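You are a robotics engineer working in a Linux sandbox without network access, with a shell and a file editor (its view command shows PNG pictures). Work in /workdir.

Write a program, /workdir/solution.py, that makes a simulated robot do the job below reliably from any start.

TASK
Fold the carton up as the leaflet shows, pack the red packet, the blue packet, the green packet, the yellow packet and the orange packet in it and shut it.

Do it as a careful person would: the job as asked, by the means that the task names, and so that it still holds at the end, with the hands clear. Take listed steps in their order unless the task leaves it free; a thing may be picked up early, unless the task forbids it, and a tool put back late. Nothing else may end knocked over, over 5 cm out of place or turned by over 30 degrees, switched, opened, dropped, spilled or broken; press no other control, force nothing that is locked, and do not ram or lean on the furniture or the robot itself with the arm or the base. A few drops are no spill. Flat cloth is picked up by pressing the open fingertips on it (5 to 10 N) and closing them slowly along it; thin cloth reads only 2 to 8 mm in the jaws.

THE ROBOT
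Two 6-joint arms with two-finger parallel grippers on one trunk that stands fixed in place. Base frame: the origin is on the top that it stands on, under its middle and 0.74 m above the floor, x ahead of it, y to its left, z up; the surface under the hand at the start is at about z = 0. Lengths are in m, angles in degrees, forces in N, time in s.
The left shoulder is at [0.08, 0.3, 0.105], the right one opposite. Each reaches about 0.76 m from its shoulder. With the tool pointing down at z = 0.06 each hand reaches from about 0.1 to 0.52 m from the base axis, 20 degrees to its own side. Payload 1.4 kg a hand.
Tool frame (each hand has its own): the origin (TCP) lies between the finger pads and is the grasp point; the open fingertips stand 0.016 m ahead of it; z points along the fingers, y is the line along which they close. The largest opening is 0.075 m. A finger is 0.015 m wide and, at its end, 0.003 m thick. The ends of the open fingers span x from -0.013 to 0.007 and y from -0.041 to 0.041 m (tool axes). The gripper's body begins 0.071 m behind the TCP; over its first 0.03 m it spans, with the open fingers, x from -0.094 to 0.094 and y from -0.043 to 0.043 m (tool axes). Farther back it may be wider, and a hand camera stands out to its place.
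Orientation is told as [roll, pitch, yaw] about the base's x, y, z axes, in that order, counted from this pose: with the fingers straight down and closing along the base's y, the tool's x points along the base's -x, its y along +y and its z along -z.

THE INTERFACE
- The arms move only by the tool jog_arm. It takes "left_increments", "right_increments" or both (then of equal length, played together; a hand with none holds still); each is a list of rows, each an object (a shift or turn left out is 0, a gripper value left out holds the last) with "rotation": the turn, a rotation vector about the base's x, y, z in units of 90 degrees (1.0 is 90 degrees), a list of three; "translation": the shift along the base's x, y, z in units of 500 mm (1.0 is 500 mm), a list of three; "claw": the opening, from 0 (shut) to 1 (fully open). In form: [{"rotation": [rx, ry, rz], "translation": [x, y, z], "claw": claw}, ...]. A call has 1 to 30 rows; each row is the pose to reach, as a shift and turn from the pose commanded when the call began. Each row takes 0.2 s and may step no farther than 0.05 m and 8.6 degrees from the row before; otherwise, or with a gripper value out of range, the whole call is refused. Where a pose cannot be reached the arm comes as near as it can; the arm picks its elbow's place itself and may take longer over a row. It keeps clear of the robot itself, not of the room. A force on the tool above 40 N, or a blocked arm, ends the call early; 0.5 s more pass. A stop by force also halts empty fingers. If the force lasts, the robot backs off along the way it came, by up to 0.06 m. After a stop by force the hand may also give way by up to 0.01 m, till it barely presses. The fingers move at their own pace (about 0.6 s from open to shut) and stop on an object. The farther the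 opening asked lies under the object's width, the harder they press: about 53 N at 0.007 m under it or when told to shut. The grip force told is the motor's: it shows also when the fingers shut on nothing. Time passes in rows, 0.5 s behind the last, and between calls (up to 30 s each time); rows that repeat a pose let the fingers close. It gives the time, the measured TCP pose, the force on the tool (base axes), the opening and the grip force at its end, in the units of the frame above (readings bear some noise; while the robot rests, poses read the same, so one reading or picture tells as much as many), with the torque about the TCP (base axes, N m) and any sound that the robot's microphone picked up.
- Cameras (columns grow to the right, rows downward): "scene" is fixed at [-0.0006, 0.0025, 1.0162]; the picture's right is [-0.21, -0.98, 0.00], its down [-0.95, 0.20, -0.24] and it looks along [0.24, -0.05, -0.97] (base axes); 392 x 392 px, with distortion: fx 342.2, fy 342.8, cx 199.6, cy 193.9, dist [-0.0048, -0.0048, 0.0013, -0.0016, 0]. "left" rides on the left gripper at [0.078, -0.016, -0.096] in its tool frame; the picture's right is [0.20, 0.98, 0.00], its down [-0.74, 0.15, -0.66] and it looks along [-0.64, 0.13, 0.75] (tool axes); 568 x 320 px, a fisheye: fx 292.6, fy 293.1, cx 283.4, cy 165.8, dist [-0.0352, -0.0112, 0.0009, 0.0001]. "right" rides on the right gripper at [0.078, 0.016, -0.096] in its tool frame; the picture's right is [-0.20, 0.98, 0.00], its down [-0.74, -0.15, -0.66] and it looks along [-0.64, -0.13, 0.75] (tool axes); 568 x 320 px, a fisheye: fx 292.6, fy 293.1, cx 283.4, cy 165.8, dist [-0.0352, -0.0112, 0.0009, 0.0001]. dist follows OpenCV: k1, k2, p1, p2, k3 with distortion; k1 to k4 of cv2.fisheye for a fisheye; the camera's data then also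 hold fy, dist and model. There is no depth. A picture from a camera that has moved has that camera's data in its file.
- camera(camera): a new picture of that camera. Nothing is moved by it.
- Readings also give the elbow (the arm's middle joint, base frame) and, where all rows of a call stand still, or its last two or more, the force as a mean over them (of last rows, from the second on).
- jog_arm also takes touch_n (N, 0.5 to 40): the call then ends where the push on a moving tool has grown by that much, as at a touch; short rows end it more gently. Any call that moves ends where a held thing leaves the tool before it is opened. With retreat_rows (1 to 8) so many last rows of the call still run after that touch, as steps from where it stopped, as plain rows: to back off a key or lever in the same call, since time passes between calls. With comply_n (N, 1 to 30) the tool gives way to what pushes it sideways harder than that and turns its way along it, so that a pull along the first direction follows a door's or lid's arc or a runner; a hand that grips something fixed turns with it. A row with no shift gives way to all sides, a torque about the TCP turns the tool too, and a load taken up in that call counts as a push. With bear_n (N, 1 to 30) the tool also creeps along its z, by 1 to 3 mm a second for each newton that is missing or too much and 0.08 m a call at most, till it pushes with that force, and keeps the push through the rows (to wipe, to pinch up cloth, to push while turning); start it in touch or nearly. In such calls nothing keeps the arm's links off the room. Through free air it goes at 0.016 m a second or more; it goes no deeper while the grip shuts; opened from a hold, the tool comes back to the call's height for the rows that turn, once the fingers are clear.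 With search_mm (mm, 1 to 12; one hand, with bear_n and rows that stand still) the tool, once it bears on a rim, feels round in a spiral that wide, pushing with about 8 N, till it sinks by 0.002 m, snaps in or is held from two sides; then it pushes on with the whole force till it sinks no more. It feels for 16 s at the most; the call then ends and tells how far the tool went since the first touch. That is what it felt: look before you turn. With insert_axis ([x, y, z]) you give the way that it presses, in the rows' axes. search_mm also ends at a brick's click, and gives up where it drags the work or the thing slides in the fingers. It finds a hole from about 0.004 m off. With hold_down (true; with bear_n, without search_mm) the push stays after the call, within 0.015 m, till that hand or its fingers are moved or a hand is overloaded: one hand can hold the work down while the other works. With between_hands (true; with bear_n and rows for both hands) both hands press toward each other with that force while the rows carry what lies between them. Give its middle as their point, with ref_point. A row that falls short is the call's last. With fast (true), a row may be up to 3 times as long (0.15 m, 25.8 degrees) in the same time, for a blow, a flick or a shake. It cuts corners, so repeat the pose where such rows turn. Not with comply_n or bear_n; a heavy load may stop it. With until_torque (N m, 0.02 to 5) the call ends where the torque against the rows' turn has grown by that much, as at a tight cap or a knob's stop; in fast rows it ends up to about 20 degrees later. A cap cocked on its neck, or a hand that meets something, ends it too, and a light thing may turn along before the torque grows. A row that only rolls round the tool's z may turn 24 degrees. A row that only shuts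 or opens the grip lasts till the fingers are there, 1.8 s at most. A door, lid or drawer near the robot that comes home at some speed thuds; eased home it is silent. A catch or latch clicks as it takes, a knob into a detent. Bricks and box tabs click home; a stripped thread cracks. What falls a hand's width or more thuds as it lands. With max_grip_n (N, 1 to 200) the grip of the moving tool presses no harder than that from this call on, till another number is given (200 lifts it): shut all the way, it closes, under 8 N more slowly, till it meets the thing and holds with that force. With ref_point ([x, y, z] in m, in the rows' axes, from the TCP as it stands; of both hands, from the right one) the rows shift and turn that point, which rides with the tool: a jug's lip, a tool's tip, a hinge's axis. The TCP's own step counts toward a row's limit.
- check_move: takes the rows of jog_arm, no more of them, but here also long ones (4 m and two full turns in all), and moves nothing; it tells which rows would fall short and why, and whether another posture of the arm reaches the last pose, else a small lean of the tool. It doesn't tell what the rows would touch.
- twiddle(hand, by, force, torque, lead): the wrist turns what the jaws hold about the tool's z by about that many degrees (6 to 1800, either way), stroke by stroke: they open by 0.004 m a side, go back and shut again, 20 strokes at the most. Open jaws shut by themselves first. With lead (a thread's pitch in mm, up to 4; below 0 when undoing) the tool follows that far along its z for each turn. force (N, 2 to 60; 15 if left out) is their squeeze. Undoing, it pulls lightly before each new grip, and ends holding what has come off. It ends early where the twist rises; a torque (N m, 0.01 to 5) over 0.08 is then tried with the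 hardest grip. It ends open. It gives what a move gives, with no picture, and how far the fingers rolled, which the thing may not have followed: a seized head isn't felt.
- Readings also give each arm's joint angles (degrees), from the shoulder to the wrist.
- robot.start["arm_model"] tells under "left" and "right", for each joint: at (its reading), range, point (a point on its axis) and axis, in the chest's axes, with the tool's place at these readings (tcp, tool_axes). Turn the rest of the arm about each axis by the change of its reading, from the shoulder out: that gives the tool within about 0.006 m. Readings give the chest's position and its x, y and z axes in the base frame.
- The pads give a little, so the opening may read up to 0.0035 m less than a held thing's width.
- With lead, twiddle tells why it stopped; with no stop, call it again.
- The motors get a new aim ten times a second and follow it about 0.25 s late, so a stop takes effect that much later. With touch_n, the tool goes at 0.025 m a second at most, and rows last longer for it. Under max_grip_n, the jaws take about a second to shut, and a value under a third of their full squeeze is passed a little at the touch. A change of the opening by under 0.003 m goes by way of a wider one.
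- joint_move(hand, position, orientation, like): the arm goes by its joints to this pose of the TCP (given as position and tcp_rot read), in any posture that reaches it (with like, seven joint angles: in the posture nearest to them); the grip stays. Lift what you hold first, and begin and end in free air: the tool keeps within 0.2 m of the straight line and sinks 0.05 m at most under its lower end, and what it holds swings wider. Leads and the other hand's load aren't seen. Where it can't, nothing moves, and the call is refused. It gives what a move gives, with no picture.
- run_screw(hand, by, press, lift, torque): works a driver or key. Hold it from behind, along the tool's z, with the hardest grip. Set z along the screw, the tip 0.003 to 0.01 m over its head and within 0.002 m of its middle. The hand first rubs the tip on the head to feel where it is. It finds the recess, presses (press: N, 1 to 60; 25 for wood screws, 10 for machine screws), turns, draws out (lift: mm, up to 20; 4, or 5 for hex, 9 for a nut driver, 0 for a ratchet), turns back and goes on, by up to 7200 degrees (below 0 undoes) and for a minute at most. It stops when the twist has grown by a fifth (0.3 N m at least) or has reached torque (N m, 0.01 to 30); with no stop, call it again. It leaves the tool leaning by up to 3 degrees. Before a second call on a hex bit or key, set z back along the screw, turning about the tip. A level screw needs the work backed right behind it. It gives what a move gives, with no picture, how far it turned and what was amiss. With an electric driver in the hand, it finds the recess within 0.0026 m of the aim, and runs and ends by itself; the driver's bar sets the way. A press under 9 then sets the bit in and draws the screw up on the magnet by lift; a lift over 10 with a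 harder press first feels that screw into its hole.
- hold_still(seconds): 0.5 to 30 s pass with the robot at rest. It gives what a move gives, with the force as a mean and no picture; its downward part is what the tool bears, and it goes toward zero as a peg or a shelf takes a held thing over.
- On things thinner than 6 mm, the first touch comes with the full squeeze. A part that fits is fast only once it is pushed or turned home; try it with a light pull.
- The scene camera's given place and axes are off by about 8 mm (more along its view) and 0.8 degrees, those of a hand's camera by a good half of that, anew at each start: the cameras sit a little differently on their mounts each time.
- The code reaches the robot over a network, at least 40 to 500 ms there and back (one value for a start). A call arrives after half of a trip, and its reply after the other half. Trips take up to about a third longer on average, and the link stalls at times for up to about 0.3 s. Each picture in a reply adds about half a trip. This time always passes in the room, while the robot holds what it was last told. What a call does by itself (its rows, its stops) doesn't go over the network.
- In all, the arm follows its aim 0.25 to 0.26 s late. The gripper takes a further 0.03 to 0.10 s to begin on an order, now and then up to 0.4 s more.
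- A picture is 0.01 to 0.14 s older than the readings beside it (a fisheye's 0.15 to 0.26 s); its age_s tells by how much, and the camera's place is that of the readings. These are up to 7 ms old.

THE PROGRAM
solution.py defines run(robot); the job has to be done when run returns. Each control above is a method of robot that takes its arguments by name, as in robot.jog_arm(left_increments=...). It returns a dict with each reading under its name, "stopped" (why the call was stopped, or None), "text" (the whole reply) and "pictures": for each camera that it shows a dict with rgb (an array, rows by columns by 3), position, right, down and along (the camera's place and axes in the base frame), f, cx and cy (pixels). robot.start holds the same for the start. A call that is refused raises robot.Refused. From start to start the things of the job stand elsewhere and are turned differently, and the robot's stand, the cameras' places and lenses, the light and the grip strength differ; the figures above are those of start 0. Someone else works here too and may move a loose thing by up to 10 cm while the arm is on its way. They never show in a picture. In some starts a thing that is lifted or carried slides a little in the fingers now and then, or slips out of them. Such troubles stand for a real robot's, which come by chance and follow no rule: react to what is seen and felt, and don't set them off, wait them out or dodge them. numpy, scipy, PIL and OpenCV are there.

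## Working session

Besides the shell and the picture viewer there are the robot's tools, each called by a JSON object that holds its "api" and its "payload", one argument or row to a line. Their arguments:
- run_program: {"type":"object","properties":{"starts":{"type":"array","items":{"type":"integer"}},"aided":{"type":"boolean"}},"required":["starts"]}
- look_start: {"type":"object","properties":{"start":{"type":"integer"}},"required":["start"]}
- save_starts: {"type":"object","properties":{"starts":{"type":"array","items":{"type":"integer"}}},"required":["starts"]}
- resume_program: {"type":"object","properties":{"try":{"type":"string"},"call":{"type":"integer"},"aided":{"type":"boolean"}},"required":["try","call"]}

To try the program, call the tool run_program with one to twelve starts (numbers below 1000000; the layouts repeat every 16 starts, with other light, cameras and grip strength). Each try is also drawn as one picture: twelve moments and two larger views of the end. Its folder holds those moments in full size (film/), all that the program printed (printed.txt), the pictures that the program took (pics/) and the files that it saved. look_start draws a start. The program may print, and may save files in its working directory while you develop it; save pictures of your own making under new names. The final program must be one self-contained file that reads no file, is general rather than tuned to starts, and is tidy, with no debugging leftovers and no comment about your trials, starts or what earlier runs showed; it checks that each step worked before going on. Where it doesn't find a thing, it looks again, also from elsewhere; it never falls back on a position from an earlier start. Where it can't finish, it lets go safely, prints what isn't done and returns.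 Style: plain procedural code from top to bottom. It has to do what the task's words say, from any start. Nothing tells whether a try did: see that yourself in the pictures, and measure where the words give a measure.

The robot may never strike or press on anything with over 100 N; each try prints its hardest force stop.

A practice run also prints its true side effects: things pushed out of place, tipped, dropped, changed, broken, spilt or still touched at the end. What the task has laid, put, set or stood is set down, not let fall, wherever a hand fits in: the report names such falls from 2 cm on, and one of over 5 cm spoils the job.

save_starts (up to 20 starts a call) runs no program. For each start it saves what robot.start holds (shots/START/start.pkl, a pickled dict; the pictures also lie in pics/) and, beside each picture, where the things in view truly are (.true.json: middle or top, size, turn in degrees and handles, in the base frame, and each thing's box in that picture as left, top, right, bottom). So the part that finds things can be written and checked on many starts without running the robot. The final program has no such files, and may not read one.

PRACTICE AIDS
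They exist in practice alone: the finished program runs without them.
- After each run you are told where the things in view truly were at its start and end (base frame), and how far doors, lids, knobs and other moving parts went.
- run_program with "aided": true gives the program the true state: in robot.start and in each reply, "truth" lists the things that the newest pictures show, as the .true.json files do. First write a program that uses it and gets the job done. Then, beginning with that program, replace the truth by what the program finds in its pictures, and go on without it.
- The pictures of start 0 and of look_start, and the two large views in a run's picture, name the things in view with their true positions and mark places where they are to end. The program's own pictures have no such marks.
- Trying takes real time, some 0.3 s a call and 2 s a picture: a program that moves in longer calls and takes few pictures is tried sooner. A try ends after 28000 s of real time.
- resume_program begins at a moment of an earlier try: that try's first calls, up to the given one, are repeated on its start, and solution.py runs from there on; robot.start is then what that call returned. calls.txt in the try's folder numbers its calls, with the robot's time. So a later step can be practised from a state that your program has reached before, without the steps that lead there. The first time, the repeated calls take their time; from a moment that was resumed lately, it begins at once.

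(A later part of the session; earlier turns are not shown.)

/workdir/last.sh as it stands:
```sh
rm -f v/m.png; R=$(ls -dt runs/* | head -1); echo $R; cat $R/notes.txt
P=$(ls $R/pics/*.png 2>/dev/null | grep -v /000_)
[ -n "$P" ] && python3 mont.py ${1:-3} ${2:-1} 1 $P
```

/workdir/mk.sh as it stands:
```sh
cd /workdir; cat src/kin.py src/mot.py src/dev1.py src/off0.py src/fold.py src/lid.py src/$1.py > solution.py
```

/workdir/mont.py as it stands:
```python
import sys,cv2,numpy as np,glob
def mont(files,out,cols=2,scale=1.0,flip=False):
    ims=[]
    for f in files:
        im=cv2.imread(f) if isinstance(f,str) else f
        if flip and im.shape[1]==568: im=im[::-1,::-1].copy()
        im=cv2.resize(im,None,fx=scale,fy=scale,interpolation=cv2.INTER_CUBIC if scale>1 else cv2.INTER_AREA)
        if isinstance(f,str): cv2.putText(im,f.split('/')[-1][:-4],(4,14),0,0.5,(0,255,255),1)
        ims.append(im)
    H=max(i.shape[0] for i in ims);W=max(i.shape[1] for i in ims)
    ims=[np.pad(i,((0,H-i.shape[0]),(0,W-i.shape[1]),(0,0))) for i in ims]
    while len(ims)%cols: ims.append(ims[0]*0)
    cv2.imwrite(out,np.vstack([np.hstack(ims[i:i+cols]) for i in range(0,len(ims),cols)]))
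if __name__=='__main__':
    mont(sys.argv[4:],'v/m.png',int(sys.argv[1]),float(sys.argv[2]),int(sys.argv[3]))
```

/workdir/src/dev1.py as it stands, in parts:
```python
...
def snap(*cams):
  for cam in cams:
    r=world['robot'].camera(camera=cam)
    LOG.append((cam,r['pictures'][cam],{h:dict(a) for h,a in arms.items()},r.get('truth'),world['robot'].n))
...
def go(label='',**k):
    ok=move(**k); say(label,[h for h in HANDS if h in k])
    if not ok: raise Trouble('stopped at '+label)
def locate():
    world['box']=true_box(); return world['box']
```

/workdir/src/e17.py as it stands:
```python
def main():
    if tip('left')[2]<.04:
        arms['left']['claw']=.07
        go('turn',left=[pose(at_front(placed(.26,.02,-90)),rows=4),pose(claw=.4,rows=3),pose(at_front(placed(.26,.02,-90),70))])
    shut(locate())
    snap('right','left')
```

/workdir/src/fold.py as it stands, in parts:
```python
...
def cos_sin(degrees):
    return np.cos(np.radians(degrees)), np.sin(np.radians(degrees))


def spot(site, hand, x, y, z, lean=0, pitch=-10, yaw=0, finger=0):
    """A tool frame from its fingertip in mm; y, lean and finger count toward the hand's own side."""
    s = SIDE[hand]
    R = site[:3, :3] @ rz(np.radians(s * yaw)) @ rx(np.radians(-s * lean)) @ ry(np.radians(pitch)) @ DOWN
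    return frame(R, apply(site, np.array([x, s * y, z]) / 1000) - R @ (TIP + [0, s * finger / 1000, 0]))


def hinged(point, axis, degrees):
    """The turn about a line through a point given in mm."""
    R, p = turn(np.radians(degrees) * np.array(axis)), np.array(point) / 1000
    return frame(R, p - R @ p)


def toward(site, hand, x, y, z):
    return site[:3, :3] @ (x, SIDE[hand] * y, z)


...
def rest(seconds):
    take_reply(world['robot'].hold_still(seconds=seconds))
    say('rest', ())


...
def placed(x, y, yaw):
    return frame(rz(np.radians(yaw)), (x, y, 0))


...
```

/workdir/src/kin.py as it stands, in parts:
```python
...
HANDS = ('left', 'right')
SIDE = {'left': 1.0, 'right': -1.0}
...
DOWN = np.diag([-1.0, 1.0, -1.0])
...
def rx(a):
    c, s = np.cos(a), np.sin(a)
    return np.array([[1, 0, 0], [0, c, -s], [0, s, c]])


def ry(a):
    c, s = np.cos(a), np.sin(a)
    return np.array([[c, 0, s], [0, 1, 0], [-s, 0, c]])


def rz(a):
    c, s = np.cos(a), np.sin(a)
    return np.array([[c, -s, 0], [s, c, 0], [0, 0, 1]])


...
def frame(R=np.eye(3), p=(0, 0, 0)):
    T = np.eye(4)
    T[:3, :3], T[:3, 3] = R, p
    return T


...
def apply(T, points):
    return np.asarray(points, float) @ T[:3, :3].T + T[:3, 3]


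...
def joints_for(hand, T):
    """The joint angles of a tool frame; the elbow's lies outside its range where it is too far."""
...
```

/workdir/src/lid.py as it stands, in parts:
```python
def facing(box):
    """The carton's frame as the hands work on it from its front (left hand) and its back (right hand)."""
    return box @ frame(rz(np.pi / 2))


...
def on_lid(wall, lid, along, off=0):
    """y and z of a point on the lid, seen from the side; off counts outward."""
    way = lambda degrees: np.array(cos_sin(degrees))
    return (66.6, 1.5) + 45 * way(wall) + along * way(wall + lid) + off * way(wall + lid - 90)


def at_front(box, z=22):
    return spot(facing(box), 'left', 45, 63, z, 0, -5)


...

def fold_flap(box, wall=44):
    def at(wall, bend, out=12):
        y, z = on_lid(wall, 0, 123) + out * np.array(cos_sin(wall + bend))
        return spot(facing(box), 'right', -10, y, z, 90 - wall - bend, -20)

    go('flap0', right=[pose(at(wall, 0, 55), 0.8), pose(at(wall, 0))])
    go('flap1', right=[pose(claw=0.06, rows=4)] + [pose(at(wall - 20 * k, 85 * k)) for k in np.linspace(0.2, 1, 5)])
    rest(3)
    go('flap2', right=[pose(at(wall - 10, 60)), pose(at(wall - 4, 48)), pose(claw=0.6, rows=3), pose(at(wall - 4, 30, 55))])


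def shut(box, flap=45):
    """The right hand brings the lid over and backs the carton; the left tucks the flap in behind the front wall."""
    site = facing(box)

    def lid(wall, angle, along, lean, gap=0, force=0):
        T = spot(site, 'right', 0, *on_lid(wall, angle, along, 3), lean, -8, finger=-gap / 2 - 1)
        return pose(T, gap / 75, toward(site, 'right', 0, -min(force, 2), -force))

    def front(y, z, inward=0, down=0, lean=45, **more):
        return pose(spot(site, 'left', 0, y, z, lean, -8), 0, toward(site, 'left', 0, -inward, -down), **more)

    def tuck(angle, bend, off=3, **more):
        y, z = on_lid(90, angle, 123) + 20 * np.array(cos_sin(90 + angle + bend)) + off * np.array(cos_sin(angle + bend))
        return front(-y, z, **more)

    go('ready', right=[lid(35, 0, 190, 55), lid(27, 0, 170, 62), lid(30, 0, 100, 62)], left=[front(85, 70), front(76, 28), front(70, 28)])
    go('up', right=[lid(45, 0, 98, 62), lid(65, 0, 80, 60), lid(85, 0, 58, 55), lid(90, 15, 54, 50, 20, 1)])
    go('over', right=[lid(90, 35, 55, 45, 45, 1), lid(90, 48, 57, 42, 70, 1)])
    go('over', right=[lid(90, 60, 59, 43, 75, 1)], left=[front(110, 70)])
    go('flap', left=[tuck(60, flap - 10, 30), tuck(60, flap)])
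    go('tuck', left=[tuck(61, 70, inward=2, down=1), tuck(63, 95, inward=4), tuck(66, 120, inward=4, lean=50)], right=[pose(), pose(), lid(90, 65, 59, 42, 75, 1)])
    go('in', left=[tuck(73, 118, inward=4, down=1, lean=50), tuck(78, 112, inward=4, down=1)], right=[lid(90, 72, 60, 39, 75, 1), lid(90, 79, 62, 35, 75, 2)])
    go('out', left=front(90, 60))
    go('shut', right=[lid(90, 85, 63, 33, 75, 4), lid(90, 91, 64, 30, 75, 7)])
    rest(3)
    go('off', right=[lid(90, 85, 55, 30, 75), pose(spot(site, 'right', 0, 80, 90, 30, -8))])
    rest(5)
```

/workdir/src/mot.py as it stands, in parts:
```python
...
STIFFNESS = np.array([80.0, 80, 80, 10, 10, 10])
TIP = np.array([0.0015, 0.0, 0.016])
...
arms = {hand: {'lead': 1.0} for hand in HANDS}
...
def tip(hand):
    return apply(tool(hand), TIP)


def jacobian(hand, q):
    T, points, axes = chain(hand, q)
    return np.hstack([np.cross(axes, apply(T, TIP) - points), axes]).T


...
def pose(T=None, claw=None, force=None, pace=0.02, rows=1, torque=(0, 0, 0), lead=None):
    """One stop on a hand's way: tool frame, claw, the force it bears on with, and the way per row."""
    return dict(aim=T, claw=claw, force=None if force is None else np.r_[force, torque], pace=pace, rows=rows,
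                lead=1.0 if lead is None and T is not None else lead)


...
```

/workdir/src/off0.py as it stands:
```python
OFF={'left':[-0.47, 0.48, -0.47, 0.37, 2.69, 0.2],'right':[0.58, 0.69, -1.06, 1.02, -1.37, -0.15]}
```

```bash
cd /workdir && python3 - <<'EOF'
s=open('src/lid.py').read()
s=s[:s.index('def shut')]+'''def insist(hands, tolerance=0.003, most=9):
    """Bear on harder or softer till the loaded hands stand at their aims."""
    for _ in range(3):
        ways = {}
        for hand in hands:
            miss = apply(arms[hand]['aim'], TIP) - tip(hand)
            if np.linalg.norm(miss) > tolerance:
                J = jacobian(hand, arms[hand]['read'])[:3]
                force = arms[hand]['force'][:3] + np.linalg.solve(J / STIFFNESS @ J.T + 0.0003 * np.eye(3), miss)
                ways[hand] = pose(force=force * min(1, most / np.linalg.norm(force)))
        if not ways:
            return
        go('insist', **ways)


def shut(box, flap=45):
    """The right hand brings the lid over and backs the carton; the left tucks the flap in behind the front wall."""
    site = facing(box)

    def lid(wall, angle, along, lean, gap=0, inward=0, down=0, **more):
        T = spot(site, 'right', 0, *on_lid(wall, angle, along, 3), lean, -8, finger=-gap / 2 - 1)
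        return pose(T, gap / 75, toward(site, 'right', 0, -inward, -down), **more)

    def front(y, z, inward=0, down=0, lean=45, **more):
        return pose(spot(site, 'left', 0, y, z, lean, -8), 0, toward(site, 'left', 0, -inward, -down), **more)

    def tuck(angle, bend, off=3, **more):
        y, z = on_lid(90, angle, 123) + 19 * np.array(cos_sin(90 + angle + bend)) + off * np.array(cos_sin(angle + bend))
        return front(-y, z, **more)

    go('ready', right=[lid(35, 0, 190, 55), lid(27, 0, 170, 62), lid(30, 0, 100, 62)], left=[front(85, 70), front(76, 28), front(70, 28)])
    go('up', left=front(70, 28, 2, lead=0), right=[lid(45, 0, 98, 62), lid(65, 0, 80, 60), lid(85, 0, 60, 55, 0, 1), lid(90, 15, 58, 50, 20, 2)])
    go('over', right=[lid(90, 35, 59, 45, 45, 2, 1), lid(90, 50, 60, 42, 70, 2, 1.5), lid(90, 66, 61, 42, 75, 2, 1.5)])
    insist(['right'])
    go('flap', left=[front(95, 50), front(100, 85), tuck(66, flap - 5, 20), tuck(66, flap)], right=pose(force=toward(site, 'right', 0, -2, -4), lead=0))
    go('tuck', left=[tuck(66, 70, inward=2, down=1), tuck(66, 95, inward=4), tuck(67, 120, inward=4, lean=50)])
    insist(HANDS)
    go('in', left=[tuck(73, 118, inward=4, down=1, lean=50), tuck(78, 112, inward=4, down=1)], right=[lid(90, 73, 61, 39, 75, 2, 3), lid(90, 79, 62, 35, 75, 2, 3)])
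    insist(HANDS)
    go('out', left=front(90, 60))
    go('shut', right=[lid(90, 85, 63, 33, 75, 0, 4), lid(90, 91, 64, 30, 75, 0, 7)])
    rest(3)
    go('off', right=[lid(90, 85, 55, 30, 75), pose(spot(site, 'right', 0, 80, 90, 30, -8))])
    rest(5)
'''
open('src/lid.py','w').write(s)
EOF
python3 local.py e17 "dict(box=(.26,.02,-90),fold=dict(LS=86,RS=86,RF=88,RB=88,LF=88,LB=88,F=89,T=80,I=99,B=50,LW=89,RW=89,P=44),mu=1.2,lay=0)"
```

```text
3 ready box=260,20,1,-90,0 B=39 F=90 I=99 LB=88 LF=90 LW=89 LS=89 L=-2 P=44 RB=88 RF=90 RW=89 RS=89 T=80 | l -70,1,29 e0,1,1 f-6,-2,7 w0 | r 194,0,71 e0,0,0 f16,9,0 w0
      l_tip:F 1
4 up B=91 LB=90 L=15 RB=90 | l -70,1,29 e0,1,1 f-2,1,1 w0 | r 59,-2,100 e-3,-2,5 f7,-9,-2 w20
      l_tip:F 1 r_tip:L 2
5 over box=261,20,1,-89,0 LB=93 LF=91 L=61 RB=93 RF=91 | r 41,-3,53 e0,-1,4 f8,2,12 w75
      l_tip:F 4 r_tip:L 4 r_tip:B 5
6 insist LB=92 RB=92 | r 40,-3,52 e0,-1,4 f9,1,14 w75
      l_tip:F 3 r_tip:L 2 r_tip:B 6
7 insist L=62 | r 40,-3,52 e0,-1,3 f10,0,16 w75
      l_tip:F 4 r_tip:L 1 r_tip:B 7
8 insist | r 40,-3,51 e0,-1,3 f11,0,17 w75
      l_tip:F 4 r_tip:L 1 r_tip:B 7
9 flap box=261,21,1,-89,0 B=89 LB=90 LF=90 L=66 P=51 RB=90 RF=90 | l -64,1,93 e0,1,1 f-5,1,8 w0 | r 42,-2,50 e0,0,2 f2,0,6 w75
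      l_tip:F 4 r_tip:L 2 r_tip:B 7 l_tip:P 1
10 tuck box=261,20,2,-89,0 B=85 LB=89 LW=90 L=71 P=108 RB=89 RW=90 | l -47,1,76 e0,1,1 f-5,-1,8 w0
      l_tip:P 5 r_tip:L 3 r_tip:B 6
11 in box=261,20,1,-89,0 B=87 LW=89 L=82 P=102 RW=89 | l -55,0,49 e-2,0,-4 f-7,-10,-2 w0 | r 39,-2,39 e1,0,0 f11,-8,2 w75
      l_tip:P 5 r_tip:L 4 r_tip:B 9
12 insist | l -55,0,49 e-2,0,-3 f-7,-9,-3 w0
      l_tip:P 3 r_tip:L 4 r_tip:B 2
13 insist | l -55,0,50 e-2,0,-3 f-7,-8,-4 w0
      l_tip:P 3 r_tip:L 4 r_tip:B 2
14 insist | l -55,0,50 e-2,0,-3 f-7,-8,-4 w0
      l_tip:P 3 r_tip:L 5 r_tip:B 2
15 out F=89 I=100 P=93 T=81 | l -90,1,60 e0,0,0 f5,0,-8 w0
      l_tip:P 3 r_tip:L 4 r_tip:B 3
16 shut B=89 F=90 LB=90 LS=90 L=94 P=84 RB=90 RS=90 | r 38,-2,27 e2,0,-2 f9,-8,5 w75
      r_tip:L 8 r_tip:B 9
17 rest box=262,23,1,-89,0
      r_tip:L 8
18 off box=262,22,1,-89,0 | r 82,-3,90 e0,0,0 f-4,-1,-7 w75
      r_tip:L 7
19 rest
34 s in 4 s
```

```bash
cd /workdir && sh mk.sh e17; tail -2 runs/043_start0/calls.txt
```

```text
193 481.8 s camera
194 482.3 s camera
```

{"api": "resume_program", "payload": {
  "try": "043_start0",
  "call": 194,
  "aided": true
}}

```text
start 0: the program ran to its end; ended at 503 s after 15 calls; force stops 0; side effects: none; picture: runs/044_start0/film.png
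truly, at the start (base frame, m): carton middle [0.17, -0.045, 0.002], turned -119.0 degrees; red packet middle [0.272, 0.208, 0.019], turned 167.0 degrees; carton inside top [0.172, -0.046, 0.003], turned -119.0 degrees; blue packet middle [0.343, 0.248, 0.018], turned 167.0 degrees; green packet middle [0.297, 0.315, 0.019], turned 167.0 degrees; yellow packet middle [0.265, -0.42, 0.018], turned 93.0 degrees; orange packet middle [0.343, -0.375, 0.018], turned 93.0 degrees; left order board middle [0.314, 0.255, 0.005], turned 77.0 degrees; carton lid flap middle [0.391, -0.169, 0.002], turned to 0.0 degrees (shut 90.0, open 0.0); right order board middle [0.304, -0.398, 0.005], turned 3.0 degrees; carton right lid wing middle [0.271, -0.226, 0.002], turned to 0.0 degrees (shut 90.0, open 0.0); carton lid middle [0.322, -0.13, 0.002], turned to -0.0 degrees (shut 90.0, open 0.0); carton right back ear middle [0.19, -0.192, 0.002], turned to 0.0 degrees (shut 90.0, open 0.0); carton back wall middle [0.248, -0.089, 0.002], turned to -0.0 degrees (shut 90.0, open 0.0); carton left lid wing middle [0.377, -0.036, 0.002], turned to 0.0 degrees (shut 90.0, open 0.0); orange t-shirt middle [0.411, 0.579, 0.035], its own corners (two of the hem, then the upper outer ends) [[0.383, 0.545, 0.006], [0.394, 0.603, 0.005], [0.379, 0.665, 0.005], [0.448, 0.531, 0.005]], the middle of its top edge [0.427, 0.635, 0.026], 20% lying open
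truly, at the end (base frame, m): carton middle [0.258, 0.02, 0.002], turned 176.0 degrees; red packet middle [0.272, 0.208, 0.019], turned 167.0 degrees; carton inside top [0.258, 0.018, 0.003], turned 176.0 degrees; blue packet middle [0.343, 0.248, 0.018], turned 167.0 degrees; green packet middle [0.297, 0.315, 0.019], turned 167.0 degrees; yellow packet middle [0.265, -0.44, 0.018], turned 94.0 degrees; orange packet middle [0.342, -0.395, 0.018], turned 94.0 degrees; carton front wall middle [0.263, 0.086, 0.024], turned to 89.4 degrees (shut 90.0, open 0.0); carton wall top middle [0.263, 0.083, 0.047], turned to 79.9 degrees (shut 90.0, open 0.0); carton inner wall middle [0.263, 0.079, 0.026], turned to 99.0 degrees (shut 90.0, open 0.0); carton lid flap middle [0.243, -0.189, 0.114], turned to 43.7 degrees (shut 90.0, open 0.0); carton right front ear middle [0.195, 0.088, 0.025], turned to 89.6 degrees (shut 90.0, open 0.0); carton right side middle [0.161, 0.027, 0.024], turned to 88.7 degrees (shut 90.0, open 0.0); carton lid middle [0.247, -0.135, 0.062], turned to 0.3 degrees (shut 90.0, open 0.0); carton left side middle [0.355, 0.013, 0.024], turned to 88.7 degrees (shut 90.0, open 0.0); carton right lid wing middle [0.155, -0.121, 0.077], turned to 88.5 degrees (shut 90.0, open 0.0)
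truly, parts that move: carton lid flap turns from 90 (shut) to 0 (open) degrees: 0 at the start, -20.2 to 79.2 on the way, 43.7 at the end; carton right lid wing turns from 90 (shut) to 0 (open) degrees: 0 at the start, 0 to 152.8 on the way, 88.5 at the end; carton lid turns from 90 (shut) to 0 (open) degrees: -0 at the start, -0.4 to 12.4 on the way, 0.3 at the end; carton right back ear turns from 90 (shut) to 0 (open) degrees: 0 at the start, 0 to 87.2 on the way, 87.2 at the end; carton back wall turns from 90 (shut) to 0 (open) degrees: -0 at the start, -0 to 43.6 on the way, 43.6 at the end; carton left lid wing turns from 90 (shut) to 0 (open) degrees: 0 at the start, 0 to 153.1 on the way, 88.8 at the end; carton front wall turns from 90 (shut) to 0 (open) degrees: 89.4 at the start, 89.4 to 90.5 on the way, 89.4 at the end; carton inner wall turns from 90 (shut) to 0 (open) degrees: 98.7 at the start, 98.7 to 100.4 on the way, 99 at the end
```

```bash
cd /workdir && sh last.sh 2
```

```text
runs/044_start0
3 turn box=258,20,2,266,0 F=89 I=99 LB=88 LS=89 P=44 RF=90 RW=88 T=80 | l -67,43,70 e-1,0,0 f0,0,-3 w30
   ! 4 jog_arm right hand out of reach, approached as far as the arm can: row 10 (row 10: the arm would meet the robot's body; short by 0.003 m and 1.0 degrees)
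   ! 7 jog_arm right hand out of reach, approached as far as the arm can: row 1 (row 1: the arm would meet the robot's body; short by 0.016 m and 3.0 degrees)
   ! 10 jog_arm right hand out of reach, approached as far as the arm can: row 1 (row 1: the arm would meet the robot's body; short by 0.024 m and 3.0 degrees)
   ! 13 jog_arm right hand out of reach, approached as far as the arm can: row 1 (row 1: the arm would meet the robot's body; short by 0.042 m and 4.0 degrees)
15 ready RS=89 | l -76,-1,23 e0,0,0 f0,0,0 w0 | r 262,-1,108 e0,0,0 f0,0,0 w0
TROUBLE stopped at ready
```

```bash
cd /workdir && python3 local.py e17 "dict(box=(.258,.02,-94),fold=dict(LS=86,RS=86,RF=88,RB=88,LF=88,LB=88,F=89,T=80,I=99,B=50,LW=89,RW=89,P=44),mu=1.2,lay=0)" | grep -A1 NEAR; sed -i 's/\*on_lid(wall, angle, along, 3), lean, -8,/*on_lid(wall, angle, along, 3), lean, np.interp(wall, (30, 90), (8, -4)),/' src/lid.py;  python3 local.py e17 "dict(box=(.258,.02,-94),fold=dict(LS=86,RS=86,RF=88,RB=88,LF=88,LB=88,F=89,T=80,I=99,B=50,LW=89,RW=89,P=44),mu=1.2,lay=0)" | grep -E 'NEAR|TROU|shut'; sed -i 's/.26,.02,-90/.265,.02,-85/g' src/e17.py; sh mk.sh e17
```

```text
   ! 3 jog_arm NEAR 10 r_cam25 r_sh13
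3 ready box=258,20,1,-94,0 B=40 F=90 I=99 LB=88 LF=90 LW=89 LS=89 L=-2 P=44 RB=88 RF=90 RW=89 RS=89 T=80 | l -70,0,28 e0,0,0 f-5,1,9 w0 | r 194,0,71 e0,0,0 f17,8,1 w0
--
   ! 4 jog_arm NEAR 21 r_cam25 r_sh13
4 up box=257,20,1,-94,0 B=91 LB=90 L=15 RB=90 | l -70,1,28 e0,0,0 f-2,0,0 w0 | r 59,-1,100 e-3,-2,5 f8,-8,-2 w20
TROUBLE the right arm does not reach there[-20.5   6.4  23.6  91.4  48.1 -34.5]
```

{"api": "resume_program", "payload": {
  "try": "043_start0",
  "call": 194,
  "aided": true
}}

```text
start 0: the program ran to its end; ended at 488 s after 3 calls; force stops 0; side effects: none; picture: runs/045_start0/film.png
truly, at the start (base frame, m): carton middle [0.17, -0.045, 0.002], turned -119.0 degrees; red packet middle [0.272, 0.208, 0.019], turned 167.0 degrees; carton inside top [0.172, -0.046, 0.003], turned -119.0 degrees; blue packet middle [0.343, 0.248, 0.018], turned 167.0 degrees; green packet middle [0.297, 0.315, 0.019], turned 167.0 degrees; yellow packet middle [0.265, -0.42, 0.018], turned 93.0 degrees; orange packet middle [0.343, -0.375, 0.018], turned 93.0 degrees; left order board middle [0.314, 0.255, 0.005], turned 77.0 degrees; carton lid flap middle [0.391, -0.169, 0.002], turned to 0.0 degrees (shut 90.0, open 0.0); right order board middle [0.304, -0.398, 0.005], turned 3.0 degrees; carton right lid wing middle [0.271, -0.226, 0.002], turned to 0.0 degrees (shut 90.0, open 0.0); carton lid middle [0.322, -0.13, 0.002], turned to -0.0 degrees (shut 90.0, open 0.0); carton right back ear middle [0.19, -0.192, 0.002], turned to 0.0 degrees (shut 90.0, open 0.0); carton back wall middle [0.248, -0.089, 0.002], turned to -0.0 degrees (shut 90.0, open 0.0); carton left lid wing middle [0.377, -0.036, 0.002], turned to 0.0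 degrees (shut 90.0, open 0.0); orange t-shirt middle [0.411, 0.579, 0.035], its own corners (two of the hem, then the upper outer ends) [[0.383, 0.545, 0.006], [0.394, 0.603, 0.005], [0.379, 0.665, 0.005], [0.448, 0.531, 0.005]], the middle of its top edge [0.427, 0.635, 0.026], 20% lying open
truly, at the end (base frame, m): carton middle [0.261, 0.02, 0.002], turned 180.0 degrees; red packet middle [0.272, 0.208, 0.019], turned 167.0 degrees; carton inside top [0.261, 0.019, 0.003], turned 180.0 degrees; blue packet middle [0.343, 0.248, 0.018], turned 167.0 degrees; green packet middle [0.297, 0.315, 0.019], turned 167.0 degrees; yellow packet middle [0.265, -0.44, 0.018], turned 94.0 degrees; orange packet middle [0.342, -0.395, 0.018], turned 94.0 degrees; carton wall top middle [0.261, 0.084, 0.047], turned to 79.9 degrees (shut 90.0, open 0.0); carton inner wall middle [0.261, 0.08, 0.026], turned to 99.0 degrees (shut 90.0, open 0.0); carton front wall middle [0.261, 0.087, 0.024], turned to 89.4 degrees (shut 90.0, open 0.0); carton lid flap middle [0.26, -0.189, 0.114], turned to 43.7 degrees (shut 90.0, open 0.0); carton left side middle [0.358, 0.02, 0.024], turned to 88.7 degrees (shut 90.0, open 0.0); carton right lid wing middle [0.168, -0.127, 0.077], turned to 88.5 degrees (shut 90.0, open 0.0); carton right front ear middle [0.192, 0.084, 0.025], turned to 89.6 degrees (shut 90.0, open 0.0); carton lid middle [0.26, -0.135, 0.062], turned to 0.3 degrees (shut 90.0, open 0.0); carton left back ear middle [0.332, -0.044, 0.025], turned to 88.0 degrees (shut 90.0, open 0.0)
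truly, parts that move: carton lid flap turns from 90 (shut) to 0 (open) degrees: 0 at the start, 0 to 43.8 on the way, 43.7 at the end; carton right lid wing turns from 90 (shut) to 0 (open) degrees: 0 at the start, 0 to 88.5 on the way, 88.5 at the end; carton lid turns from 90 (shut) to 0 (open) degrees: -0 at the start, -0 to 0.6 on the way, 0.3 at the end; carton right back ear turns from 90 (shut) to 0 (open) degrees: 0 at the start, 0 to 0 on the way, 0 at the end; carton back wall turns from 90 (shut) to 0 (open) degrees: -0 at the start, -0 to -0 on the way, -0 at the end; carton left lid wing turns from 90 (shut) to 0 (open) degrees: 0 at the start, 0 to 0 on the way, 0 at the end; carton wall top turns from 90 (shut) to 0 (open) degrees: 80.3 at the start, 79.9 to 80.3 on the way, 79.9 at the end; carton inner wall turns from 90 (shut) to 0 (open) degrees: 100.2 at the start, 99 to 100.2 on the way, 99 at the end
```

```bash
cd /workdir && sh last.sh 2
```

```text
runs/045_start0
3 turn box=261,20,2,270,0 F=89 I=99 LB=88 LS=89 P=44 RF=90 RW=88 T=80 | l -68,44,70 e-1,0,0 f0,0,-2 w30
TROUBLE the right arm does not reach there[-17.6  12.7  16.4  93.4  47.6 -35.9]
```

```bash
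cd /workdir && python3 - <<'EOF'
s=open('src/fold.py').read()
a=s.index("    s = SIDE[hand]\n    R = site");b=s.index("def hinged")
s=s[:a]+'''    s = SIDE[hand]
    for eased in range(0, 30, 2):
        R = site[:3, :3] @ rz(np.radians(s * yaw)) @ rx(np.radians(-s * lean)) @ ry(np.radians(pitch - eased)) @ DOWN
        T = frame(R, apply(site, np.array([x, s * y, z]) / 1000) - R @ (TIP + [0, s * finger / 1000, 0]))
        if joints_for(hand, T)[3] < np.radians(80):
            break
    return T


'''+s[b:]
open('src/fold.py','w').write(s)
EOF
python3 local.py e17 "dict(box=(.261,.02,-90),fold=dict(LS=86,RS=86,RF=88,RB=88,LF=88,LB=88,F=89,T=80,I=99,B=50,LW=89,RW=89,P=44),mu=1.2,lay=0)" | grep -E 'NEAR|TROU|shut'; sh mk.sh e17
```

```text
15 shut box=262,21,1,-89,0 B=89 F=90 LB=90 LS=90 L=94 P=84 RB=90 RS=90 | r 38,-1,27 e1,1,-2 f9,-9,5 w75
```

{"api": "resume_program", "payload": {
  "try": "043_start0",
  "call": 194,
  "aided": true
}}

```text
start 0: the program ran to its end; ended at 528 s after 24 calls; force stops 0; side effects: spares box lid is still touched; picture: runs/046_start0/film.png
truly, at the start (base frame, m): carton middle [0.17, -0.045, 0.002], turned -119.0 degrees; red packet middle [0.272, 0.208, 0.019], turned 167.0 degrees; carton inside top [0.172, -0.046, 0.003], turned -119.0 degrees; blue packet middle [0.343, 0.248, 0.018], turned 167.0 degrees; green packet middle [0.297, 0.315, 0.019], turned 167.0 degrees; yellow packet middle [0.265, -0.42, 0.018], turned 93.0 degrees; orange packet middle [0.343, -0.375, 0.018], turned 93.0 degrees; left order board middle [0.314, 0.255, 0.005], turned 77.0 degrees; carton lid flap middle [0.391, -0.169, 0.002], turned to 0.0 degrees (shut 90.0, open 0.0); right order board middle [0.304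, -0.398, 0.005], turned 3.0 degrees; carton right lid wing middle [0.271, -0.226, 0.002], turned to 0.0 degrees (shut 90.0, open 0.0); carton lid middle [0.322, -0.13, 0.002], turned to -0.0 degrees (shut 90.0, open 0.0); carton right back ear middle [0.19, -0.192, 0.002], turned to 0.0 degrees (shut 90.0, open 0.0); carton back wall middle [0.248, -0.089, 0.002], turned to -0.0 degrees (shut 90.0, open 0.0); carton left lid wing middle [0.377, -0.036, 0.002], turned to 0.0 degrees (shut 90.0, open 0.0); orange t-shirt middle [0.411, 0.579, 0.035], its own corners (two of the hem, then the upper outer ends) [[0.383, 0.545, 0.006], [0.394, 0.603, 0.005], [0.379, 0.665, 0.005], [0.448, 0.531, 0.005]], the middle of its top edge [0.427, 0.635, 0.026], 20% lying open
truly, at the end (base frame, m): carton middle [0.271, 0.034, 0.002], turned 179.0 degrees; red packet middle [0.272, 0.208, 0.019], turned 167.0 degrees; carton inside top [0.271, 0.032, 0.003], turned 179.0 degrees; blue packet middle [0.343, 0.248, 0.018], turned 167.0 degrees; green packet middle [0.297, 0.315, 0.019], turned 167.0 degrees; yellow packet middle [0.265, -0.44, 0.018], turned 94.0 degrees; orange packet middle [0.342, -0.395, 0.018], turned 94.0 degrees; carton wall top middle [0.272, 0.097, 0.047], turned to 80.1 degrees (shut 90.0, open 0.0); carton lid middle [0.27, -0.031, 0.096], turned to 56.1 degrees (shut 90.0, open 0.0); carton front wall middle [0.272, 0.101, 0.024], turned to 89.4 degrees (shut 90.0, open 0.0); carton inner wall middle [0.272, 0.094, 0.026], turned to 98.8 degrees (shut 90.0, open 0.0); carton right front ear middle [0.203, 0.099, 0.025], turned to 89.6 degrees (shut 90.0, open 0.0); carton back wall middle [0.269, -0.045, 0.021], turned to 58.1 degrees (shut 90.0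, open 0.0); carton lid flap middle [0.27, 0.01, 0.161], turned to 34.5 degrees (shut 90.0, open 0.0); carton right lid wing middle [0.177, -0.013, 0.092], turned to 88.4 degrees (shut 90.0, open 0.0); carton right back ear middle [0.198, -0.029, 0.025], turned to 87.8 degrees (shut 90.0, open 0.0)
truly, parts that move: carton lid flap turns from 90 (shut) to 0 (open) degrees: 0 at the start, 0 to 59.7 on the way, 34.5 at the end; carton right lid wing turns from 90 (shut) to 0 (open) degrees: 0 at the start, 0 to 88.5 on the way, 88.4 at the end; carton lid turns from 90 (shut) to 0 (open) degrees: -0 at the start, -0 to 88.6 on the way, 56.1 at the end; carton right back ear turns from 90 (shut) to 0 (open) degrees: 0 at the start, 0 to 91.8 on the way, 87.8 at the end; carton back wall turns from 90 (shut) to 0 (open) degrees: -0 at the start, -0 to 90.6 on the way, 58.1 at the end; carton left lid wing turns from 90 (shut) to 0 (open) degrees: 0 at the start, 0 to 88.8 on the way, 88.8 at the end; carton wall top turns from 90 (shut) to 0 (open) degrees: 80.3 at the start, 79.9 to 80.3 on the way, 80.1 at the end; carton inner wall turns from 90 (shut) to 0 (open) degrees: 100.2 at the start, 98.8 to 100.2 on the way, 98.8 at the end
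```

```bash
cd /workdir && sh last.sh 2
```

```text
runs/046_start0
3 turn box=261,20,2,270,0 F=89 I=99 LB=88 LS=89 P=44 RF=90 RW=88 T=80 | l -68,44,70 e-1,0,0 f0,0,-2 w30
4 ready LW=89 RS=89 | l -72,2,26 e-2,2,-2 f-2,0,2 w0 | r 193,-1,69 e-1,-1,-2 f0,-4,0 w0
5 up box=266,16,12,-88,9 B=90 F=90 LB=90 L=7 RB=90 | l -73,-2,28 e1,1,0 f-2,2,0 w0 | r 54,-11,99 e-3,-4,4 f4,-4,0 w20
6 over box=265,20,2,-89,0 B=91 LB=91 L=66 P=43 RB=91 | r 41,-10,48 e1,-6,-1 f3,1,3 w75
7 insist box=266,20,2,-89,0 | r 41,-9,47 e0,-4,-1 f3,-1,4 w75
8 insist box=269,20,2,-88,0 L=67 | r 39,-9,47 e-1,0,-1 f3,-1,2 w75
9 flap box=270,20,1,-88,0 B=90 F=89 LB=90 RB=90 | l -65,-10,91 e0,-3,-1 f-2,0,2 w0 | r 40,-10,47 e-1,0,-1 f2,-1,1 w75
10 tuck box=269,13,2,-87,0 B=86 LB=89 L=80 P=60 RB=89 | l -57,-7,75 e-3,-2,-1 f-5,-1,4 w0
11 insist P=57 | l -54,-7,78 e0,-1,2 f-6,-1,3 w0 | r 37,-10,43 e4,-1,-6 f5,0,2 w75
12 insist P=56 | r 37,-10,43 e4,-1,-5 f4,-1,0 w75
13 insist box=270,13,2,-88,1 | l -53,-8,78 e1,-1,2 f-6,0,4 w0 | r 37,-11,43 e4,-1,-5 f5,0,0 w75
14 in box=270,12,2,-88,0 B=87 L=88 P=35 | l -57,-7,59 e4,0,6 f-5,-3,2 w0 | r 33,-11,35 e4,-1,-4 f6,-3,2 w75
15 insist P=34 | l -58,-6,58 e4,1,5 f-4,-4,3 w0 | r 33,-11,35 e4,-1,-4 f6,-3,1 w75
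16 insist | l -58,-6,58 e3,1,5 f-3,-2,4 w0 | r 33,-11,35 e3,-1,-4 f6,-2,0 w75
17 insist L=89 P=32 | l -58,-6,57 e3,1,4 f-3,-2,3 w0 | r 33,-11,36 e3,-1,-4 f6,-3,-1 w75
18 out box=272,20,2,-89,0 L=84 P=36 | l -89,-7,60 e1,3,0 f1,0,-2 w0
19 shut B=90 LB=91 L=86 P=28 RB=91 | r 34,-12,33 e-2,0,4 f4,-2,8 w75
20 rest F=90 LB=92 RB=92
21 off box=271,34,2,269,0 B=59 F=89 L=56 P=34 RB=88 | r 94,-8,92 e0,1,2 f-1,-1,-3 w75
22 rest B=58
```

View /workdir/v/m.png

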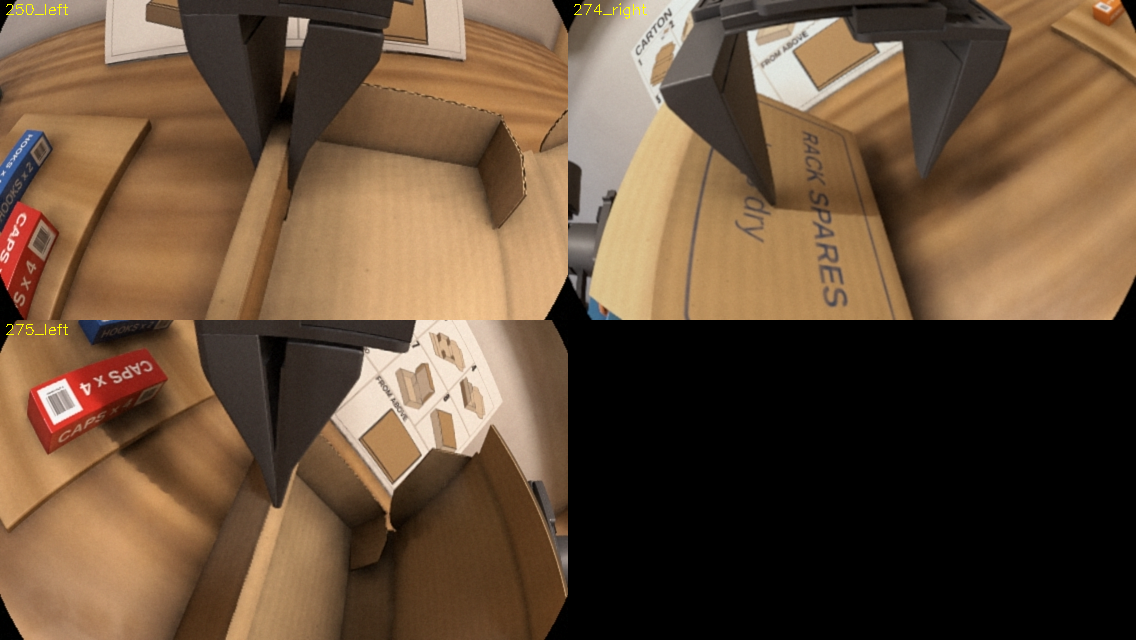

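```bash
cd /workdir && python3 - <<'EOF'
s=open('src/lid.py').read()
a=s.index('def fold_flap');b=s.index('def insist')
s=s[:a]+'''def fold_flap(box, wall=44, bent=0):
    def at(wall, bend, out=14):
        y, z = on_lid(wall, 0, 123) + out * np.array(cos_sin(wall + bend))
        return spot(facing(box), 'right', -10, y, z, 90 - wall - bend, -20)

    go('flap0', right=[pose(at(wall, bent, 55), 0.8), pose(at(wall, bent))])
    go('flap1', right=[pose(claw=0, rows=4), pose(rows=2)] + [pose(at(wall - 26 * k, bent + (108 - bent) * k)) for k in np.linspace(0.2, 1, 5)])
    rest(3)
    go('flap2', right=[pose(at(wall - 10, 80)), pose(at(wall - 4, 62)), pose(claw=0.6, rows=3), pose(at(wall - 4, 50, 55))])


'''+s[b:]
a=s.index("    go('ready'")
s=s[:a]+'''    go('ready', right=[lid(35, 0, 190, 55), lid(27, 0, 170, 62), lid(30, 0, 100, 62)],
       left=[front(70, 80, lean=55), front(65, 58, lean=55), front(65, 50, lean=55), front(65, 50, 1, 7, 55, lead=0, rows=2)])
    go('up', right=[lid(45, 0, 98, 62), lid(65, 0, 80, 60), lid(85, 0, 60, 55, 0, 1), lid(90, 15, 58, 50, 20, 2)])
    go('over', right=[lid(90, 35, 59, 45, 45, 2, 1), lid(90, 50, 60, 42, 70, 2, 1), lid(90, 63, 60, 42, 75, 3, 1)])
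    go('flap', left=[front(70, 55, lean=55), front(100, 65), front(100, 85), tuck(63, flap - 5, 20), tuck(63, flap)],
       right=pose(force=toward(site, 'right', 0, -2, -2), lead=0))
    go('tuck', left=[tuck(63, 75, inward=1, down=1), tuck(63, 95, inward=3)])
    go('tuck', left=[tuck(65, 120, 0, inward=4, lean=50)], right=pose(force=toward(site, 'right', 0, -5, -4)))
    insist(['left'])
    go('in', left=[tuck(72, 118, 0, inward=4, down=1, lean=50)], right=[lid(90, 72, 61, 39, 75, 4, 3)])
    go('in', left=[tuck(78, 112, 0, inward=4, down=1)], right=[lid(90, 80, 62, 35, 75, 4, 3)])
    go('out', left=front(90, 60), right=lid(90, 82, 62, 35, 75, 0, 3))
    go('shut', right=[lid(90, 85, 63, 33, 75, 0, 4), lid(90, 91, 64, 30, 75, 0, 7)])
    rest(3)
    go('off', right=[lid(90, 85, 55, 30, 75), pose(spot(site, 'right', 0, 80, 90, 30, -8))])
    rest(5)
'''
s=s.replace('flap=45','flap=58').replace('+ 19 * np.array(cos_sin(90 + angle','+ 21 * np.array(cos_sin(90 + angle')
open('src/lid.py','w').write(s)
EOF
cat > src/e17.py <<'EOF'
def main():
    arms['left']['claw']=.07
    if tip('left')[2]>.04: go('take', left=[pose(at_front(locate(), 65), 0.5), pose(at_front(locate())), pose(claw=0.07, rows=3,lead=0), pose(rows=2)],right=pose(spot(np.eye(4),'right',250,250,190,0,-30)))
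    fold_flap(locate(),bent=44)
    go('turn',left=[pose(at_front(placed(.265,.02,-85)),rows=4),pose(claw=.4,rows=3),pose(at_front(placed(.265,.02,-85),70))])
    shut(locate())
    snap('right','left')
EOF
MUTE='l_...:[FI]$' python3 local.py e17 "dict(box=(.268,.017,-108),fold=dict(LS=86,RS=86,RF=88,RB=88,LF=88,LB=88,F=89,T=80,I=99,B=52,LW=89,RW=89,P=44),mu=.4,lay=0)" | cut -c1-170; sh mk.sh e17
```

```text
3 take box=269,15,2,-108,0 B=42 F=90 I=100 LB=88 LF=90 LW=89 LS=89 L=-2 P=44 RB=88 RF=90 RW=89 RS=89 T=80 | l -63,45,24 e1,1,2 f1,3,2 w9 | r 258,64,190 e0,0,0 f1,8,8 w75
TROUBLE the right arm does not reach there[ 76.6 -20.7  22.8  90.9 -48.   96.9]
7 s in 1 s
```

```bash
cd /workdir && sed -i 's/,bent=44//;s/250,250,190,0,-30/330,250,190,40,-10/' src/e17.py; MUTE='l_...:[FI]$' python3 local.py e17 "dict(box=(.268,.017,-108),fold=dict(LS=86,RS=86,RF=88,RB=88,LF=88,LB=88,F=89,T=80,I=99,B=54,LW=89,RW=89,P=-9),mu=.4,lay=0)" | cut -c1-170; sh mk.sh e17
```

```text
3 take box=269,15,1,-108,0 B=43 F=89 I=100 LB=88 LF=90 LW=89 LS=89 L=-2 P=-9 RB=88 RF=90 RW=89 RS=89 T=80 | l -63,45,24 e1,1,2 f1,2,2 w9 | r 233,141,190 e0,1,0 f-1,11,7 w
4 flap0 box=268,14,2,-108,0 | r 196,-9,128 e0,0,0 f13,10,8 w60
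5 flap1 box=264,16,2,-109,0 B=18 L=-3 P=110 T=81 | r 216,0,65 e-2,1,0 f0,5,7 w2
      r_tip:P 22 r_fin:P 21
6 rest box=266,15,2,-109,0 B=19 T=80
      r_tip:P 20 r_fin:P 18
TROUBLE the right arm does not reach there[ 75.4   1.9  29.   90.3 -46.3  94.3]
19 s in 4 s
```

```bash
cd /workdir && python3 - <<'EOF'
s=open('src/lid.py').read()
s=s.replace("go('flap2', right=[pose(at(wall - 10, 80)), pose(at(wall - 4, 62)), pose(claw=0.6, rows=3), pose(at(wall - 4, 50, 55))])","go('flap2', right=[pose(at(wall - 22, 75)), pose(at(wall - 12, 55), 0.2, rows=3), pose(at(wall - 2, 35, 20), 0.7), pose(at(wall - 2, 25, 55))])")
open('src/lid.py','w').write(s)
EOF
MUTE='l_...:[FI]$' python3 local.py e17 "dict(box=(.268,.017,-108),fold=dict(LS=86,RS=86,RF=88,RB=88,LF=88,LB=88,F=89,T=80,I=99,B=54,LW=89,RW=89,P=-9),mu=.4,lay=0)" | cut -c1-170|tail -n +7; sh mk.sh e17
```

```text
7 flap2 box=271,15,2,-108,0 B=43 L=-2 P=63 | r 214,-12,165 e0,0,0 f-7,-4,-6 w52
      r_tip:P 23 r_fin:P 32 r_tip:L 1
8 turn box=268,19,1,-89,0 B=44 F=90 I=99 | l -67,38,71 e0,0,1 f1,-1,-7 w30
9 ready | l -67,3,49 e-2,3,-1 f-1,-1,10 w0 | r 194,0,71 e0,0,0 f-2,-13,2 w0
      l_tip:T 3
10 up box=268,19,2,-89,0 B=91 LB=90 L=15 P=64 RB=90 | r 59,-2,99 e-3,-2,4 f7,-10,-1 w20
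      l_tip:T 1 r_tip:L 2
11 over box=267,19,1,-89,0 LB=93 L=59 RB=93 | r 41,0,55 e-2,-1,4 f7,1,10 w75
      l_tip:T 2 r_tip:L 4 r_tip:B 5
12 flap box=267,22,1,-89,0 B=90 LB=90 L=58 P=74 RB=90 | l -60,1,94 e0,0,0 f-5,1,8 w0 | r 44,0,54 e-2,-1,3 f2,0,3 w75
      l_tip:T 2 r_tip:L 2 r_tip:B 3 l_tip:P 1
13 tuck B=84 LB=89 L=66 P=95 RB=89 | l -49,1,86 e2,0,2 f-7,1,8 w0
      l_tip:P 2 r_tip:L 3 r_tip:B 1
14 tuck L=67 P=127 | l -36,1,83 e4,0,5 f-5,0,9 w0 | r 44,0,54 e-2,-1,3 f5,0,5 w75
      l_tip:P 4 r_tip:L 2 r_tip:B 2
15 insist P=126 | l -37,0,81 e3,-1,4 f-4,0,8 w0
      l_tip:P 3 r_tip:L 2 r_tip:B 2
16 insist LW=90 P=125 RW=90 | l -37,0,80 e3,-1,3 f-2,-1,8 w0
      l_tip:P 3 r_tip:L 2 r_tip:B 2
17 insist P=123 | l -38,0,79 e2,-1,2 f-1,-1,7 w0
      l_tip:P 3 r_tip:L 2 r_tip:B 2
18 in B=87 LW=89 L=72 P=124 RW=89 | l -43,0,63 e1,-1,-1 f-1,-1,8 w0 | r 41,0,47 e-2,-1,3 f12,-10,3 w75
      l_tip:P 3 r_tip:L 5 r_tip:B 7
19 in B=88 L=78 P=122 | l -47,0,49 e0,-1,-2 f-6,-10,-2 w0 | r 38,0,41 e-2,-1,3 f12,-10,3 w75
      l_tip:P 2 r_tip:L 3 r_tip:B 5
20 out F=89 I=100 L=85 P=92 T=81 | l -87,1,60 e0,0,0 f5,0,-8 w0 | r 40,1,35 e0,0,-2 f2,1,9 w75
      l_tip:P 2 r_tip:L 3 r_tip:B 4
21 shut box=267,23,1,-89,0 B=90 F=90 LB=92 LS=90 L=92 P=87 RB=92 RS=90 | r 42,1,27 e2,0,-2 f9,-9,5 w75
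      r_tip:L 8
22 rest box=268,23,1,-89,0 B=89 LB=90 L=94 P=84 RB=90
      r_tip:L 9
23 off B=88 L=91 P=87 | r 85,1,90 e1,1,0 f-3,-1,-7 w75
      r_tip:L 8
24 rest P=88
56 s in 9 s
```

{"api": "resume_program", "payload": {
  "try": "043_start0",
  "call": 185,
  "aided": true
}}

```text
start 0: the program ran to its end; ended at 523 s after 25 calls; force stops 0; side effects: none; picture: runs/047_start0/film.png
truly, at the start (base frame, m): carton middle [0.17, -0.045, 0.002], turned -119.0 degrees; red packet middle [0.272, 0.208, 0.019], turned 167.0 degrees; carton inside top [0.172, -0.046, 0.003], turned -119.0 degrees; blue packet middle [0.343, 0.248, 0.018], turned 167.0 degrees; green packet middle [0.297, 0.315, 0.019], turned 167.0 degrees; yellow packet middle [0.265, -0.42, 0.018], turned 93.0 degrees; orange packet middle [0.343, -0.375, 0.018], turned 93.0 degrees; left order board middle [0.314, 0.255, 0.005], turned 77.0 degrees; carton lid flap middle [0.391, -0.169, 0.002], turned to 0.0 degrees (shut 90.0, open 0.0); right order board middle [0.304, -0.398, 0.005], turned 3.0 degrees; carton right lid wing middle [0.271, -0.226, 0.002], turned to 0.0 degrees (shut 90.0, open 0.0); carton lid middle [0.322, -0.13, 0.002], turned to -0.0 degrees (shut 90.0, open 0.0); carton right back ear middle [0.19, -0.192, 0.002], turned to 0.0 degrees (shut 90.0, open 0.0); carton back wall middle [0.248, -0.089, 0.002], turned to -0.0 degrees (shut 90.0, open 0.0); carton left lid wing middle [0.377, -0.036, 0.002], turned to 0.0 degrees (shut 90.0, open 0.0); orange t-shirt middle [0.411, 0.579, 0.035], its own corners (two of the hem, then the upper outer ends) [[0.383, 0.545, 0.006], [0.394, 0.603, 0.005], [0.379, 0.665, 0.005], [0.448, 0.531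, 0.005]], the middle of its top edge [0.427, 0.635, 0.026], 20% lying open
truly, at the end (base frame, m): carton middle [0.262, 0.02, 0.002], turned -178.0 degrees; red packet middle [0.272, 0.208, 0.019], turned 167.0 degrees; carton inside top [0.262, 0.019, 0.003], turned -178.0 degrees; blue packet middle [0.343, 0.248, 0.018], turned 167.0 degrees; green packet middle [0.297, 0.315, 0.019], turned 167.0 degrees; yellow packet middle [0.265, -0.44, 0.018], turned 94.0 degrees; orange packet middle [0.342, -0.395, 0.018], turned 94.0 degrees; carton wall top middle [0.259, 0.084, 0.047], turned to 80.2 degrees (shut 90.0, open 0.0); carton front wall middle [0.259, 0.087, 0.024], turned to 89.4 degrees (shut 90.0, open 0.0); carton inner wall middle [0.259, 0.08, 0.026], turned to 98.8 degrees (shut 90.0, open 0.0); carton lid middle [0.268, -0.139, 0.054], turned to 0.1 degrees (shut 90.0, open 0.0); carton right front ear middle [0.191, 0.081, 0.025], turned to 89.6 degrees (shut 90.0, open 0.0); carton back wall middle [0.265, -0.066, 0.013], turned to 29.3 degrees (shut 90.0, open 0.0); carton right back ear middle [0.193, -0.047, 0.024], turned to 87.5 degrees (shut 90.0, open 0.0); carton left back ear middle [0.336, -0.041, 0.024], turned to 87.6 degrees (shut 90.0, open 0.0); carton right lid wing middle [0.176, -0.137, 0.07], turned to 88.4 degrees (shut 90.0, open 0.0)
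truly, parts that move: carton lid flap turns from 90 (shut) to 0 (open) degrees: 0 at the start, -20.2 to 122.4 on the way, 122.4 at the end; carton right lid wing turns from 90 (shut) to 0 (open) degrees: 0 at the start, 0 to 152.8 on the way, 88.4 at the end; carton lid turns from 90 (shut) to 0 (open) degrees: -0 at the start, -0.8 to 12.4 on the way, 0.1 at the end; carton right back ear turns from 90 (shut) to 0 (open) degrees: 0 at the start, 0 to 87.7 on the way, 87.5 at the end; carton back wall turns from 90 (shut) to 0 (open) degrees: -0 at the start, -0 to 43.6 on the way, 29.3 at the end; carton left lid wing turns from 90 (shut) to 0 (open) degrees: 0 at the start, 0 to 153.1 on the way, 88.8 at the end; carton front wall turns from 90 (shut) to 0 (open) degrees: 89.4 at the start, 89.4 to 90.7 on the way, 89.4 at the end; carton inner wall turns from 90 (shut) to 0 (open) degrees: 98.7 at the start, 98.7 to 100.4 on the way, 98.8 at the end
```

```bash
cd /workdir && sh last.sh 2
```

```text
runs/047_start0
3 flap0 box=267,17,2,252,0 B=44 F=90 I=100 LB=88 LW=89 LS=89 P=-9 RF=90 RW=88 T=80 | r 196,-13,129 e-1,-3,1 f2,2,2 w60
4 flap1 box=265,19,2,251,0 P=109 | r 221,-8,59 e1,-5,-6 f0,4,2 w2
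5 rest
6 flap2 box=266,15,5,253,2 P=62 | r 210,-14,168 e0,-1,3 f-2,-2,-2 w52
7 turn box=261,19,2,-89,0 F=89 I=99 | l -68,44,70 e-1,0,0 f0,0,-3 w30
8 ready box=263,23,1,-87,0 F=91 P=122 RF=91 | l -66,3,49 e-5,3,-1 f-10,-2,11 w0 | r 214,-6,77 e16,3,7 f17,-4,9 w0
9 up box=263,23,2,-88,0 B=27 L=-1 RB=88 RF=90 | r 63,-7,96 e-2,-4,1 f3,-2,-2 w20
10 over RS=89 | r 42,-4,53 e-5,-1,3 f2,1,2 w75
11 flap box=263,21,2,-88,0 F=89 | l -59,-2,94 e1,-1,0 f-2,1,3 w0 | r 40,-2,54 e-5,1,3 f0,-1,0 w75
12 tuck | l -47,2,89 e4,3,5 f-1,0,1 w0
13 tuck | l -35,0,84 e6,2,7 f-1,0,2 w0 | r 40,-3,54 e-5,0,3 f1,-2,0 w75
14 insist | l -36,-2,81 e6,0,4 f0,1,2 w0
15 insist | l -38,-2,80 e3,-1,3 f1,1,2 w0
16 insist | l -40,-2,77 e1,-1,-1 f1,1,2 w0
17 in | l -40,-3,67 e5,-2,3 f-1,-1,2 w0 | r 36,-3,41 e-6,0,-3 f3,-3,-2 w75
18 in | l -41,-2,57 e7,0,6 f-1,-3,-1 w0 | r 32,-2,37 e-8,0,-1 f3,-3,-1 w75
19 out box=262,20,11,-88,8 | l -88,1,59 e1,1,-1 f1,0,-2 w0 | r 36,2,31 e-2,4,-5 f-1,1,3 w75
20 shut box=262,12,33,-88,28 B=28 | r 31,0,23 e2,1,-6 f0,-2,4 w75
21 rest
22 off box=262,20,2,-88,0 B=29 L=0 | r 79,-1,91 e-2,1,1 f0,0,-2 w75
23 rest
```

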